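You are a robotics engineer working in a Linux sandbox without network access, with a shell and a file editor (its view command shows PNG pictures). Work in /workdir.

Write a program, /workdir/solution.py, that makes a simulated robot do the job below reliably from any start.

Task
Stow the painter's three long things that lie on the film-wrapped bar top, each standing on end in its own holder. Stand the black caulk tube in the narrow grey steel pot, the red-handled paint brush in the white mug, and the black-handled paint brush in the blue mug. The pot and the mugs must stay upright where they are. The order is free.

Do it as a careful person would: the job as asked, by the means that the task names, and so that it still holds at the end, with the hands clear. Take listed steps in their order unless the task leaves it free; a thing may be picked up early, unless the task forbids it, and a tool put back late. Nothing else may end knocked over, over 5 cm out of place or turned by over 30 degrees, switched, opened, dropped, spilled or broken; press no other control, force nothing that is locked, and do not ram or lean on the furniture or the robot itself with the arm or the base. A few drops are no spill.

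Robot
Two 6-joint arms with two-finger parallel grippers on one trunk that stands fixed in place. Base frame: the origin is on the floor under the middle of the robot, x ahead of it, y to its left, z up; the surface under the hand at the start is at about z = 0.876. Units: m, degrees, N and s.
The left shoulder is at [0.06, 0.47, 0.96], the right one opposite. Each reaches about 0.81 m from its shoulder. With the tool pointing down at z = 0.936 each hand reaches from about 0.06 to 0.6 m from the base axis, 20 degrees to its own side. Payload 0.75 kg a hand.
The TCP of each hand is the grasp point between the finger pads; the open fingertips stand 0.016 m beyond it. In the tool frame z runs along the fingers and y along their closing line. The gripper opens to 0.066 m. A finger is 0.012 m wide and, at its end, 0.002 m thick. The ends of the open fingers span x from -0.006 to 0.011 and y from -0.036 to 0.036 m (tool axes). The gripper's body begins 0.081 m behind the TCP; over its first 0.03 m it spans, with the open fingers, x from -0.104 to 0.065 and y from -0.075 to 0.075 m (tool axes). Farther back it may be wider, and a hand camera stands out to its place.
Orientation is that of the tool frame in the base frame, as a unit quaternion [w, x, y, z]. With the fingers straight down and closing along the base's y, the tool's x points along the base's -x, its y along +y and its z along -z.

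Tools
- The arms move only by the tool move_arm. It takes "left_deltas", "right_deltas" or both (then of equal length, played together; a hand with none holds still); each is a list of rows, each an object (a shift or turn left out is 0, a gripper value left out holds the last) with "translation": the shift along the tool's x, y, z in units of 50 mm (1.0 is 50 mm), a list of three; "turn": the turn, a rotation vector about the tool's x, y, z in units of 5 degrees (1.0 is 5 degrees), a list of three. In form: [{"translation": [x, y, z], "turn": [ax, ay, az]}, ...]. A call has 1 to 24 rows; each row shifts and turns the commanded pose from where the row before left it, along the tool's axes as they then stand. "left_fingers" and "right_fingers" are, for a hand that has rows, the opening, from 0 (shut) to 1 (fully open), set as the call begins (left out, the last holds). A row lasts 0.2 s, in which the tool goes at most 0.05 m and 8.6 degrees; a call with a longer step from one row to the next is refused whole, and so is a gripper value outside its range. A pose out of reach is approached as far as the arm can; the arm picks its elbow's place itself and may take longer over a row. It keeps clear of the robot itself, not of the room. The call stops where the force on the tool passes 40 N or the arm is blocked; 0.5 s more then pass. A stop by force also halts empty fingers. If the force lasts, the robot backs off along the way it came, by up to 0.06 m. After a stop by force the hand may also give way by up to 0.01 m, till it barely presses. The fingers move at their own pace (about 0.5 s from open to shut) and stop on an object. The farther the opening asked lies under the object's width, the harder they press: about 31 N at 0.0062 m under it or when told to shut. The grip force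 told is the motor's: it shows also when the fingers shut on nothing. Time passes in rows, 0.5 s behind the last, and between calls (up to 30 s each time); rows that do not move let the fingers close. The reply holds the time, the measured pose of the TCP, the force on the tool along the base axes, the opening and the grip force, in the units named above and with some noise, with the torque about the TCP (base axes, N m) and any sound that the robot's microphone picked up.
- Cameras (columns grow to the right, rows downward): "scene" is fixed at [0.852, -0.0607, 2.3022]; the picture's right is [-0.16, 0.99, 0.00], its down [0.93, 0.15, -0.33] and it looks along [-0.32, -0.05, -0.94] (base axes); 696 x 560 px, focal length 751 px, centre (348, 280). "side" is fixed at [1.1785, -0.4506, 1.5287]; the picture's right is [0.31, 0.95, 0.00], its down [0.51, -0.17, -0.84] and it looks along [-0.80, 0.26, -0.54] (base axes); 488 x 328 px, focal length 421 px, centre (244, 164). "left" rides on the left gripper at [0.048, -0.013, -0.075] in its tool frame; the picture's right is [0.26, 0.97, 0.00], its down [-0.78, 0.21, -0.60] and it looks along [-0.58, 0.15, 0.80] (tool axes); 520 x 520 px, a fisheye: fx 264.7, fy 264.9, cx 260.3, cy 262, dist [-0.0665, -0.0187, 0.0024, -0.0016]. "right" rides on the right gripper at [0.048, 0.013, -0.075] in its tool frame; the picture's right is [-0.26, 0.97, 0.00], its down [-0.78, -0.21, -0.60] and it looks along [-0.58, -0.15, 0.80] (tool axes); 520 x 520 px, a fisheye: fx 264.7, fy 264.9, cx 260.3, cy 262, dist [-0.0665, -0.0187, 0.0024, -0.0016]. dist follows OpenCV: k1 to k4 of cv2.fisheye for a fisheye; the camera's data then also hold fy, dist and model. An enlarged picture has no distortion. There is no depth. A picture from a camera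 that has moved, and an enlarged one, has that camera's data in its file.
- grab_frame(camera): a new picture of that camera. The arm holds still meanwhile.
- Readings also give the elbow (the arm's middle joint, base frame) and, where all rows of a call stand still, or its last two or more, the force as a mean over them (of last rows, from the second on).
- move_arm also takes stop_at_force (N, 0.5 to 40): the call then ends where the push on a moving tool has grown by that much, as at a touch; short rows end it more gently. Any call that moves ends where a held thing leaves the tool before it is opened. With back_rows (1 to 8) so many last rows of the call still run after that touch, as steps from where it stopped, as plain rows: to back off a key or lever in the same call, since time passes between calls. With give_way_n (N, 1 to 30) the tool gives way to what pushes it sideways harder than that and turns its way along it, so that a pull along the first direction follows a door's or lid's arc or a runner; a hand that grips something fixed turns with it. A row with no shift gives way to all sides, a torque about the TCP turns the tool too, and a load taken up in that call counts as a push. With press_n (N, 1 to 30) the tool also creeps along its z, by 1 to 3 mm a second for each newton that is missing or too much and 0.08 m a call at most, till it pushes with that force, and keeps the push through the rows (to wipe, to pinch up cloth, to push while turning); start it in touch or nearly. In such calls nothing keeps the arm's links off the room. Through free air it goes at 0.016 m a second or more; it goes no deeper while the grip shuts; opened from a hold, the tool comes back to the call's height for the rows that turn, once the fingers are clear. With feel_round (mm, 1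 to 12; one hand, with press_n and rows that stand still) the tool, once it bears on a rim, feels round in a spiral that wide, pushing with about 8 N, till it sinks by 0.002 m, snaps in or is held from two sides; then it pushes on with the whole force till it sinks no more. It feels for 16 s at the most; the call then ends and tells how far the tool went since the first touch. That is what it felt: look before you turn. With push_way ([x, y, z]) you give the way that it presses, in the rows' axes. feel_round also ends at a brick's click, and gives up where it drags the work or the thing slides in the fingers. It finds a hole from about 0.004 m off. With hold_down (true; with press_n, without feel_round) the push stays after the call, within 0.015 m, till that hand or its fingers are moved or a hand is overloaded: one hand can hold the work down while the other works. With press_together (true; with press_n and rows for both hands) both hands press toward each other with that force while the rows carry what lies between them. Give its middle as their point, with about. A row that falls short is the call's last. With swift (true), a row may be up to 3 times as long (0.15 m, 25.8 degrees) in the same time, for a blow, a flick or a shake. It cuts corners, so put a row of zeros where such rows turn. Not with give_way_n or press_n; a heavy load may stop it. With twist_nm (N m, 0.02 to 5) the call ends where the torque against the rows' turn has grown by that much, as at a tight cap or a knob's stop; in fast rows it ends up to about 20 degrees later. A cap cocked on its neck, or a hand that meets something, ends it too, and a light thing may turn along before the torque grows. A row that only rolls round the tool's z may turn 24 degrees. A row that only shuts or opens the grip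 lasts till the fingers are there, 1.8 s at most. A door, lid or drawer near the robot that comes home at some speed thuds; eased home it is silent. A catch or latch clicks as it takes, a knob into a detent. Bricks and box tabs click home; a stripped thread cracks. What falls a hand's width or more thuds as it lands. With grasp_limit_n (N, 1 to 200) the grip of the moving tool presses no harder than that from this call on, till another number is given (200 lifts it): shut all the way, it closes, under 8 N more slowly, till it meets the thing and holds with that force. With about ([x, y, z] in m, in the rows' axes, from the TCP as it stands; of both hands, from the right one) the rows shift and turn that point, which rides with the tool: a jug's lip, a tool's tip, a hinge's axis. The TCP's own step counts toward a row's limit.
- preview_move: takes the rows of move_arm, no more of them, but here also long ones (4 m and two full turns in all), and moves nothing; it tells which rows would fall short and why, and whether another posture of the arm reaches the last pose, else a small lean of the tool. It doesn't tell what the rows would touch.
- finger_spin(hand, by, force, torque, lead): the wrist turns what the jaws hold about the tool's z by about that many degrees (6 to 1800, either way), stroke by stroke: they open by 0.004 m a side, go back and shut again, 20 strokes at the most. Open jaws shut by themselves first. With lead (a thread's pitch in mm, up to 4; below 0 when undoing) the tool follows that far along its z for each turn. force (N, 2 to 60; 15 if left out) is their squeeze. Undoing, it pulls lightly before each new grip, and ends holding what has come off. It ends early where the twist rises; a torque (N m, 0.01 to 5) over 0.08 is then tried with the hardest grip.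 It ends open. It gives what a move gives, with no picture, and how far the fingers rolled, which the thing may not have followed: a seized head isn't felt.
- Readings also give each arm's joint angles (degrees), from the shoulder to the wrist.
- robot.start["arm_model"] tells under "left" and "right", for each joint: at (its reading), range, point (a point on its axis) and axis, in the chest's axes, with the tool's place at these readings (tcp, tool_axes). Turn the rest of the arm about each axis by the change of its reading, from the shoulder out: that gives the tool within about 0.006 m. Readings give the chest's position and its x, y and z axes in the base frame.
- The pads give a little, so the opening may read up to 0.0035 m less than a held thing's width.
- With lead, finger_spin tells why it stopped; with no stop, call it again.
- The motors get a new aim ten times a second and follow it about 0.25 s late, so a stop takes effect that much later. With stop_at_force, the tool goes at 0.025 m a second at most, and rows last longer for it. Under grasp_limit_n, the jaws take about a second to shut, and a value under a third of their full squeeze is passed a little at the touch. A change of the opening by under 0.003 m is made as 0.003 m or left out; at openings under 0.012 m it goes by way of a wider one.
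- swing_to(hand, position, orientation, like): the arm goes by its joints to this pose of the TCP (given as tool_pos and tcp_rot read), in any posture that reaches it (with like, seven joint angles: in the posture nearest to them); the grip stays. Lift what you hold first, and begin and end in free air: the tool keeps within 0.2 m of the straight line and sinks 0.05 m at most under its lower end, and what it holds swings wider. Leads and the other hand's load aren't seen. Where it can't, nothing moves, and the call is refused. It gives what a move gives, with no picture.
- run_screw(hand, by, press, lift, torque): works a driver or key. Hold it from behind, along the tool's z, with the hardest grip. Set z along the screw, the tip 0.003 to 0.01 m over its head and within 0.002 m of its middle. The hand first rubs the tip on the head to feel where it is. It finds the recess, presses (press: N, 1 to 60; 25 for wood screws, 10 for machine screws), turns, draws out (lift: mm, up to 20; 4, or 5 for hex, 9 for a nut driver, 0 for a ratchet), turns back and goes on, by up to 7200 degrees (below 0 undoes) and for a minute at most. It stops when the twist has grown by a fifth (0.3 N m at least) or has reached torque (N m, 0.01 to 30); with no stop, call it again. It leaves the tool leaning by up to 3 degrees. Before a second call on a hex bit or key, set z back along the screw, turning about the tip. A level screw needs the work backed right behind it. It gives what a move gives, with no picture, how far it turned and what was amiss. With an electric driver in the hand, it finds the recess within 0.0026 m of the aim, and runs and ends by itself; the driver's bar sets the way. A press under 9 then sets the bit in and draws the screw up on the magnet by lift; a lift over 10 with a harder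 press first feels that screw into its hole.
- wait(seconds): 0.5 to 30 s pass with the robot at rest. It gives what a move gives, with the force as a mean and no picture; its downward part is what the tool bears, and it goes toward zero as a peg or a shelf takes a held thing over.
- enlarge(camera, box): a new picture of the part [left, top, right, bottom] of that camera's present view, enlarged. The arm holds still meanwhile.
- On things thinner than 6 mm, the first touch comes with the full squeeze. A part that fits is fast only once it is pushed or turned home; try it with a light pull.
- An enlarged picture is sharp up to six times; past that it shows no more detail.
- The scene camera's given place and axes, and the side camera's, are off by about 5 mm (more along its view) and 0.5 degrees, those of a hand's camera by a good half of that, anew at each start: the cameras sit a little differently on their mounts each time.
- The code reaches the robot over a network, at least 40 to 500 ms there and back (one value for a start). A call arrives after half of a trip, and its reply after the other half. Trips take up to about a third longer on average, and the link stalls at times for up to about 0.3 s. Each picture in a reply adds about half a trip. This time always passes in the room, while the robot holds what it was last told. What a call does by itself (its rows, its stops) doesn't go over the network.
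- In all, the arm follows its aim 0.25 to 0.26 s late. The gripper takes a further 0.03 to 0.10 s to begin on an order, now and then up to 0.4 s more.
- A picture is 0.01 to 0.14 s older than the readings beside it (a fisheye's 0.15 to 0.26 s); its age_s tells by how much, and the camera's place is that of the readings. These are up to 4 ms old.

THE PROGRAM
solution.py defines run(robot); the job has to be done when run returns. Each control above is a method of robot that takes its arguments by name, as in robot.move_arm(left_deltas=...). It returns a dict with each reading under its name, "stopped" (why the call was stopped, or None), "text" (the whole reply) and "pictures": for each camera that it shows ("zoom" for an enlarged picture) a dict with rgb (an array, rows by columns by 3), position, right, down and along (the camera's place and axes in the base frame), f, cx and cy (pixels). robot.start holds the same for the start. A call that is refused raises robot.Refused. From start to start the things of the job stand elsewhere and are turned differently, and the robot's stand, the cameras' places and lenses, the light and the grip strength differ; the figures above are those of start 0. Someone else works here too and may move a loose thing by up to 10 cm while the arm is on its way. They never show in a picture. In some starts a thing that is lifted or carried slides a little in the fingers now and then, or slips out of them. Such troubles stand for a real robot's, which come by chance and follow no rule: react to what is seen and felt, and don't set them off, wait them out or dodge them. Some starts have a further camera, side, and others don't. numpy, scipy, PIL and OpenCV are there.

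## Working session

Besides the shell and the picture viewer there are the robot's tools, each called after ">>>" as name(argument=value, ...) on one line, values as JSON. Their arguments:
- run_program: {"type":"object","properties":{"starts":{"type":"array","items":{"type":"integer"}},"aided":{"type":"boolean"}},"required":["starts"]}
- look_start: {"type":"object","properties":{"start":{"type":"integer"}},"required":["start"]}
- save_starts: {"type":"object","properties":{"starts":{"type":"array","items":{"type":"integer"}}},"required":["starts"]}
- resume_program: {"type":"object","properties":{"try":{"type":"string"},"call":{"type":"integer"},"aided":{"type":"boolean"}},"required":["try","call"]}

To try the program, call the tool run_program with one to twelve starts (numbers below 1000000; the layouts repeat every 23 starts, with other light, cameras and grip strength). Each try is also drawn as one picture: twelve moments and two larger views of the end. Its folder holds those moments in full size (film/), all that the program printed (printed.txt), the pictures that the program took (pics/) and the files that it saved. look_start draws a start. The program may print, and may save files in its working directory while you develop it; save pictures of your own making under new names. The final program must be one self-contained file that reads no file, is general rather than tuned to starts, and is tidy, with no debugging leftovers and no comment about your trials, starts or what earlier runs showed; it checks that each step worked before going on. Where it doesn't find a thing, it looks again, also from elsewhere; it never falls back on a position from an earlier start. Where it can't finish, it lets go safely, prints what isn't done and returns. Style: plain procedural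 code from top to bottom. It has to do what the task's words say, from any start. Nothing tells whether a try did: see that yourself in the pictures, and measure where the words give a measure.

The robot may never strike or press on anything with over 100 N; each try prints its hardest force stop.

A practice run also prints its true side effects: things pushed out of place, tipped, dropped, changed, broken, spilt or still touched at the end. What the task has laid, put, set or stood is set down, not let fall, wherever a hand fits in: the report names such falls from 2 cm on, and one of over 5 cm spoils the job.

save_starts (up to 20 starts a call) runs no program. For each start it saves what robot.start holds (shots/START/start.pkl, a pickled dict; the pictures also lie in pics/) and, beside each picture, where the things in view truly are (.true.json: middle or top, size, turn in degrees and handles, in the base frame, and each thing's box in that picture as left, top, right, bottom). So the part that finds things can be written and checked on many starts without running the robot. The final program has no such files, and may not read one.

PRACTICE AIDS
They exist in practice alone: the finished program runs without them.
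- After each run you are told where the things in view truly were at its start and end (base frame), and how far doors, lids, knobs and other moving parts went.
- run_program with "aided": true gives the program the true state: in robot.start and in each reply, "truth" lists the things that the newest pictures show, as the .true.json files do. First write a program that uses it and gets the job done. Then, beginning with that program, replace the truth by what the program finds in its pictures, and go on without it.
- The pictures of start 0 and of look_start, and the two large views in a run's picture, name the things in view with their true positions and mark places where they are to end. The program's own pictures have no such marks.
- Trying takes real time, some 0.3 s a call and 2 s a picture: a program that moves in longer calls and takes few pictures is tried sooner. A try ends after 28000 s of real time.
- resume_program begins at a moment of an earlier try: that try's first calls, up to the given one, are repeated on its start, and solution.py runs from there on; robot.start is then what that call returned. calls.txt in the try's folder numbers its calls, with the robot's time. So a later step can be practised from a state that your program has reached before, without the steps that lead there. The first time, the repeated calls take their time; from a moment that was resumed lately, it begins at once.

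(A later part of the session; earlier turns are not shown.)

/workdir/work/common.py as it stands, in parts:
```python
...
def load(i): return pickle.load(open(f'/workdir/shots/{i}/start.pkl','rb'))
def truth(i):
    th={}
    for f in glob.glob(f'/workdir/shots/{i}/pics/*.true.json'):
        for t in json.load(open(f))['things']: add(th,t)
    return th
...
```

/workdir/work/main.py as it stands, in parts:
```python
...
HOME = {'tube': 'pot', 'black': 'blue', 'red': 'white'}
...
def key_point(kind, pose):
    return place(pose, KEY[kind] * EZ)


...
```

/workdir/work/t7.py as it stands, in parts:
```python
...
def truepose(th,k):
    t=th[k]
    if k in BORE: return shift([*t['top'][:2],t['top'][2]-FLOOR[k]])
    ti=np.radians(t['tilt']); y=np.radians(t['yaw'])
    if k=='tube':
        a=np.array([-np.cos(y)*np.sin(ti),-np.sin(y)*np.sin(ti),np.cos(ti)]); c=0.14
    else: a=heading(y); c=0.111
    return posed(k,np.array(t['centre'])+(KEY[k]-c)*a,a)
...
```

View /workdir/start0/pics/000_scene.png

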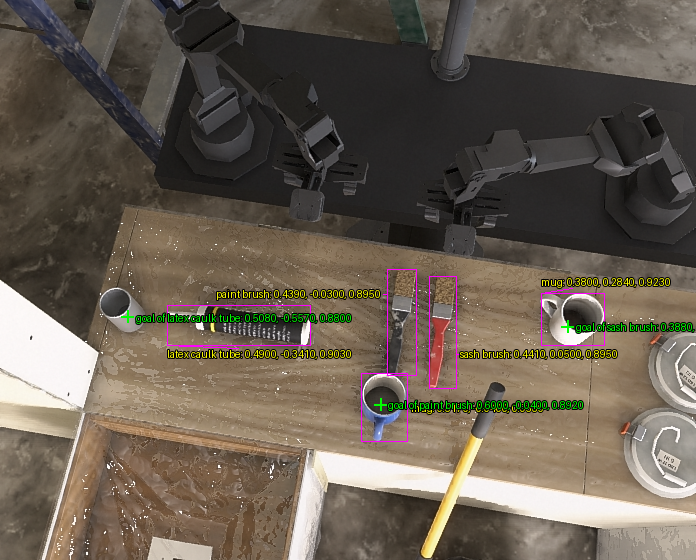

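View /workdir/start0/pics/000_side.png

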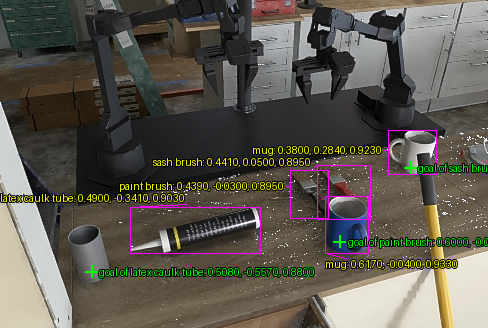

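View /workdir/start0/pics/000_left.png

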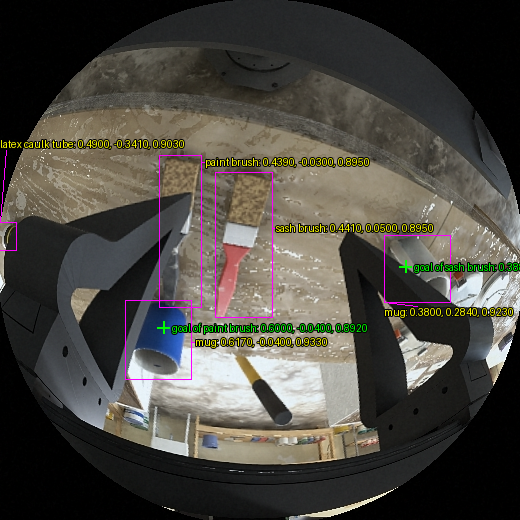

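View /workdir/work/m0.png

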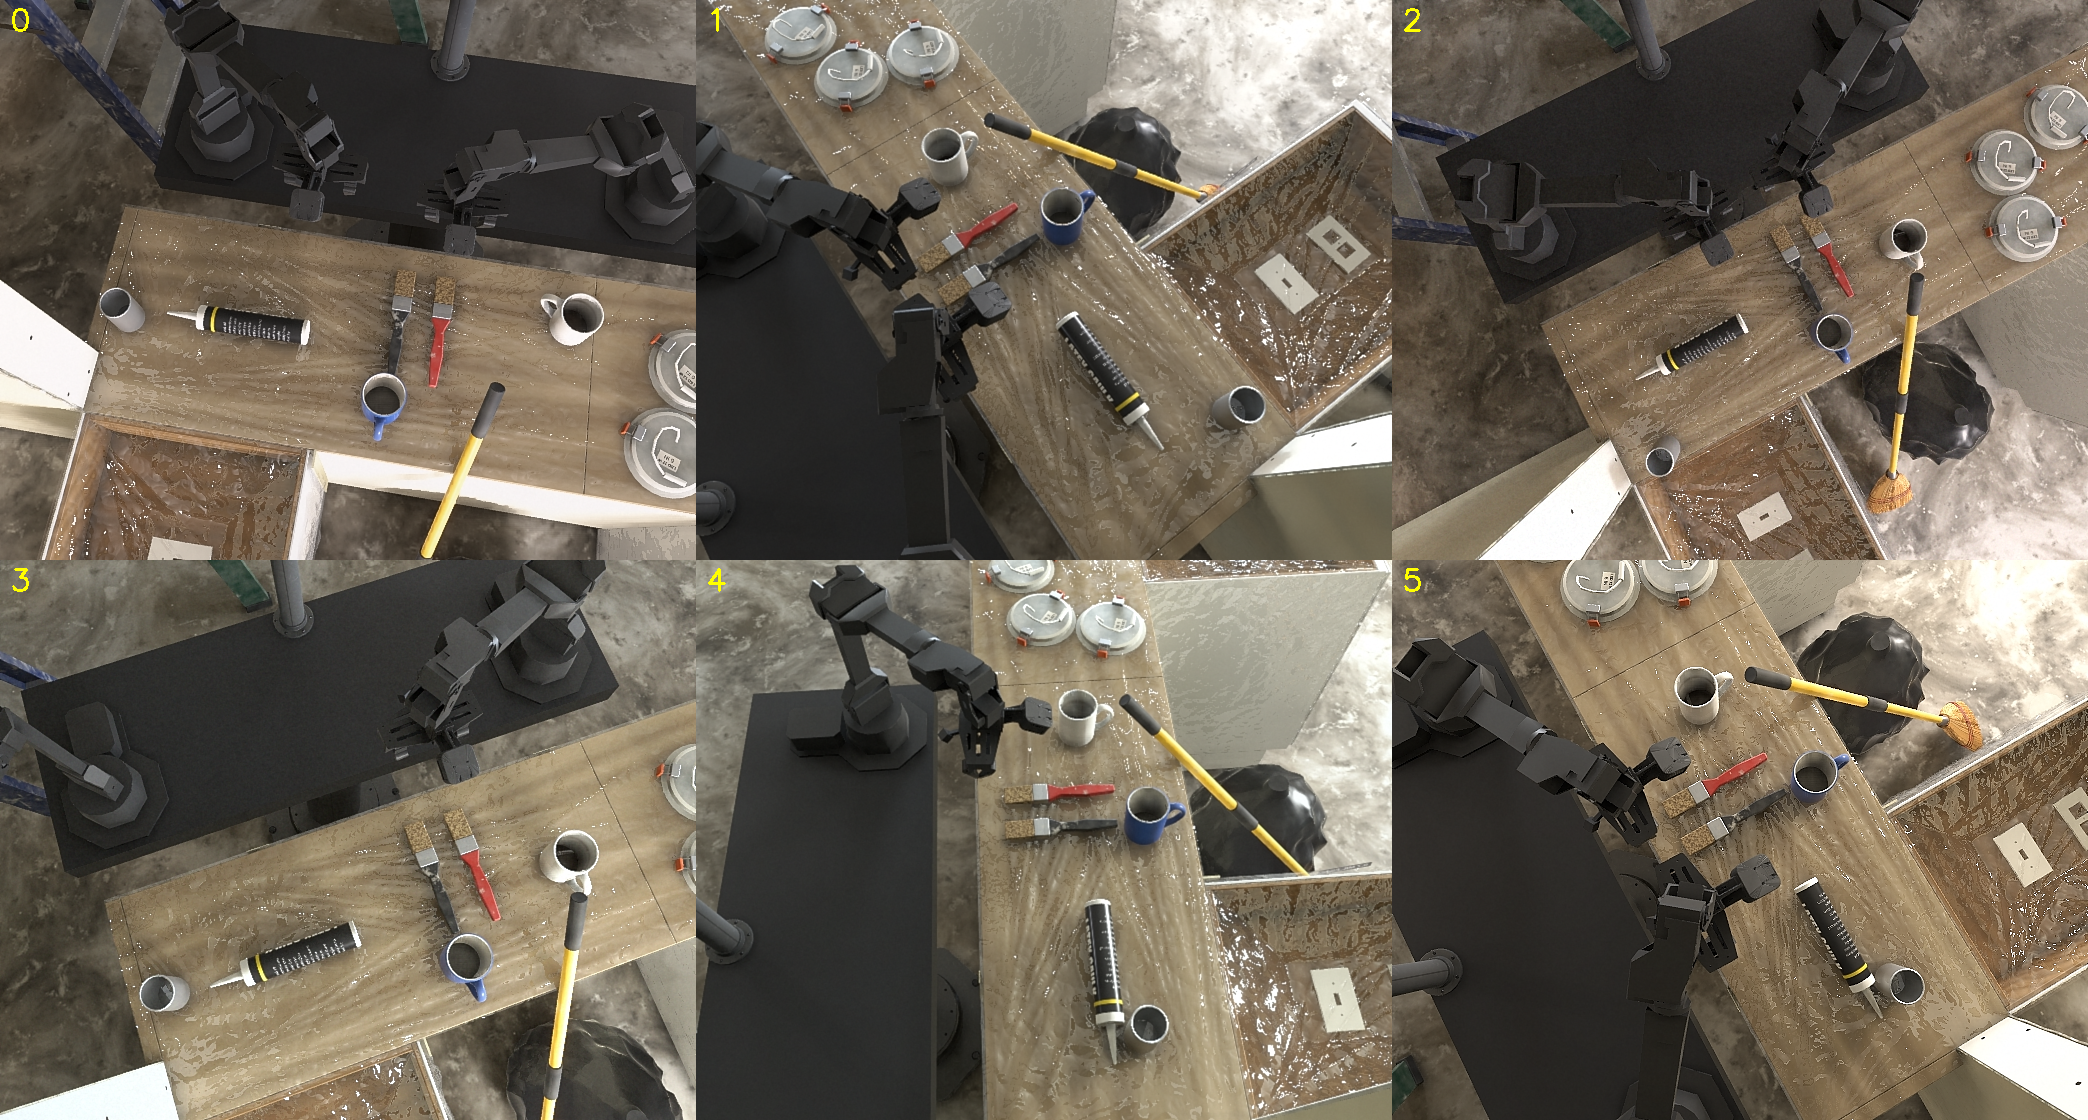

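```bash
cd /workdir/work; cat > t8.py <<'E'
from common import *
from t7 import *
for i in range(23):
    th=truth(i); r=load(i)
    s=f"{i:2d} ch{np.round(r['chest position'],3)} L{np.round(r['left_tool_pos'],2)} R{np.round(r['right_tool_pos'],2)} "
    for k in ('tube','pot','black','blue','red','white'):
        if k in th:
            p=truepose(th,k); kp=key_point(k,p); s+=f" {k}({kp[0]:.2f},{kp[1]:.2f}"+(f",{np.degrees(np.arctan2(p[1,2],p[0,2])):.0f})" if k in HOME else ")")
    print(s)
r=load(0); print([k for k in r]); print({k:(v if k!='rgb' else v.shape) for k,v in r['pictures']['left'].items()})
E
python3 t8.py; cat ../runs/004_start0/calls.txt | head -5
```

```text
 0 ch[ 0.   -0.    0.96] L[0.29 0.04 1.08] R[ 0.29 -0.2   1.14]  tube(0.49,-0.33,-90) pot(0.51,-0.56) black(0.40,-0.03,-180) blue(0.60,-0.04) red(0.40,0.05,-180) white(0.39,0.30)
 1 ch[-0.    0.    0.96] L[0.28 0.09 1.08] R[ 0.27 -0.09  1.08]  tube(0.49,-0.23,-90) pot(0.63,-0.40) black(0.40,0.07,-180) blue(0.60,0.06) red(0.40,0.15,180) white(0.49,0.31)
 2 ch[ 0.   -0.    0.96] L[0.27 0.1  1.08] R[ 0.28 -0.09  1.08]  tube(0.49,-0.23,-90) pot(0.67,-0.39) black(0.40,0.07,-180) blue(0.60,0.06) red(0.40,0.15,180) white(0.49,0.31)
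 3 ch[-0.    0.    0.96] L[0.27 0.1  1.12] R[ 0.32 -0.72  1.07]  tube(0.49,-0.23,-90) pot(0.48,-0.45) black(0.40,0.07,-180) blue(0.60,0.06) red(0.40,0.15,180) white(0.49,0.31)
 4 ch[0.   0.   0.96] L[0.3  0.19 1.11] R[ 0.37 -0.66  1.07]  tube(0.49,-0.13,-90) pot(0.54,-0.23) black(0.40,0.17,-180) blue(0.60,0.16) red(0.40,0.25,-180) white(0.49,0.41)
 5 ch[-0.   -0.    0.96] L[0.29 0.04 1.08] R[ 0.31 -0.17  1.13]  tube(0.49,-0.33,-90) pot(0.54,-0.43) black(0.40,-0.03,-180) blue(0.60,-0.04) red(0.40,0.05,180) white(0.49,0.21)
 6 ch[-0.   -0.    0.96] L[0.3  0.19 1.13] R[ 0.28 -0.07  1.08]  tube(0.49,-0.13,-90) pot(0.64,-0.28) black(0.40,0.17,-180) blue(0.60,0.16) red(0.40,0.25,180)
 7 ch[-0.   -0.    0.96] L[0.32 0.16 1.08] R[ 0.36 -0.68  1.07]  tube(0.49,-0.13,-90) pot(0.66,-0.31) black(0.41,0.04,-87) blue(0.60,0.16) red(0.47,0.16,-91)
 8 ch[0.   0.   0.96] L[0.35 0.23 1.08] R[ 0.28 -0.06  1.08]  tube(0.49,-0.13,-90) pot(0.58,-0.30) black(0.40,0.17,-180) blue(0.60,0.16) red(0.40,0.25,-180)
 9 ch[-0.    0.    0.96] L[0.26 0.12 1.13] R[ 0.34 -0.7   1.07]  tube(0.59,-0.18,-90) pot(0.61,-0.40) black(0.51,0.06,95) blue(0.70,0.11) red(0.50,0.20,180) white(0.48,0.40)
10 ch[-0.   -0.    0.96] L[0.29 0.21 1.13] R[ 0.28 -0.07  1.08]  tube(0.49,-0.13,-90) pot(0.65,-0.34) black(0.42,0.06,-77) blue(0.60,0.16) red(0.40,0.25,180) white(0.49,0.41)
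11 ch[-0.    0.    0.96] L[0.29 0.2  1.13] R[ 0.35 -0.69  1.07]  tube(0.49,-0.18,-90) pot(0.54,-0.28) black(0.40,0.12,-180) blue(0.60,0.11) red(0.40,0.20,180) white(0.49,0.36)
12 ch[-0.   -0.    0.96] L[0.27 0.11 1.12] R[ 0.28 -0.09  1.08]  tube(0.49,-0.23,-90) pot(0.54,-0.34) black(0.40,0.07,-180) blue(0.60,0.06) red(0.40,0.15,180) white(0.49,0.31)
13 ch[0.   0.   0.96] L[0.26 0.12 1.08] R[ 0.28 -0.09  1.08]  tube(0.49,-0.23,-90) black(0.40,0.07,-180) blue(0.60,0.06) red(0.40,0.15,180) white(0.49,0.31)
14 ch[-0.    0.    0.96] L[0.31 0.17 1.08] R[ 0.28 -0.09  1.11]  tube(0.49,-0.18,-90) pot(0.54,-0.28) black(0.40,0.12,-180) blue(0.60,0.11) red(0.40,0.20,-180)
15 ch[-0.   -0.    0.96] L[0.27 0.09 1.08] R[ 0.27 -0.12  1.13]  tube(0.49,-0.23,-90) pot(0.60,-0.45) black(0.40,0.07,-180) blue(0.60,0.06) red(0.40,0.15,-180) white(0.49,0.31)
16 ch[ 0.   -0.    0.96] L[0.31 0.17 1.08] R[ 0.34 -0.71  1.07]  tube(0.54,-0.23,-90) pot(0.62,-0.39) black(0.45,0.07,-180) blue(0.65,0.06) red(0.40,0.25,-48) white(0.54,0.31)
17 ch[-0.   -0.    0.96] L[0.27 0.11 1.08] R[ 0.26 -0.13  1.12]  tube(0.49,-0.23,-90) pot(0.54,-0.34) black(0.40,0.07,-180) blue(0.60,0.06) red(0.40,0.15,-180) white(0.49,0.31)
18 ch[0.   0.   0.96] L[0.28 0.22 1.16] R[ 0.28 -0.07  1.08]  tube(0.49,-0.13,-90) pot(0.64,-0.29) black(0.40,0.17,-180) blue(0.60,0.16) red(0.40,0.25,-180) white(0.49,0.41)
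19 ch[-0.    0.    0.96] L[0.3  0.19 1.12] R[ 0.37 -0.66  1.07]  tube(0.49,-0.13,-90) pot(0.58,-0.36) black(0.46,0.09,-81) blue(0.60,0.16) red(0.36,0.35,-41) white(0.49,0.41)
20 ch[-0.    0.    0.96] L[0.28 0.08 1.11] R[ 0.31 -0.18  1.08]  tube(0.49,-0.23,-90) pot(0.57,-0.33) black(0.38,-0.07,-100) blue(0.60,0.06) red(0.47,0.10,86) white(0.49,0.31)
21 ch[ 0.   -0.    0.96] L[0.31 0.18 1.11] R[ 0.28 -0.08  1.08]  tube(0.49,-0.13,-90) pot(0.59,-0.32) black(0.40,0.17,-180) blue(0.60,0.16) red(0.40,0.25,-180) white(0.49,0.41)
22 ch[0.   0.   0.96] L[0.39 0.29 1.08] R[ 0.28 -0.06  1.08]  tube(0.49,-0.13,-90) black(0.40,0.17,-180) blue(0.60,0.16) red(0.40,0.25,180) white(0.49,0.41)
['stopped', 'text', 'time_s', 'left_tool_pos', 'left_tcp_rot', 'left_force', 'left_ft_torque', 'left_width', 'left_grasp_force', 'left_joint angles', 'left_elbow', 'right_tool_pos', 'right_tcp_rot', 'right_force', 'right_ft_torque', 'right_width', 'right_grasp_force', 'right_joint angles', 'right_elbow', 'chest position', 'chest axes', 'pictures', 'arm_model']
{'position': array([0.2396, 0.0282, 1.1577]), 'right': array([-0.2558,  0.9666,  0.0148]), 'down': array([0.78  , 0.1973, 0.5939]), 'along': array([ 0.5711,  0.1636, -0.8044]), 'f': 264.7, 'cx': 260.3, 'cy': 262.0, 'fy': 264.9, 'dist': array([-0.0665, -0.0187,  0.0024, -0.0016]), 'model': 'fisheye', 'age_s': 0.227, 'rgb': (520, 520, 3)}
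1 2.0 s move_arm
2 2.7 s move_arm
3 3.5 s move_arm
4 4.3 s move_arm
5 5.0 s move_arm
```

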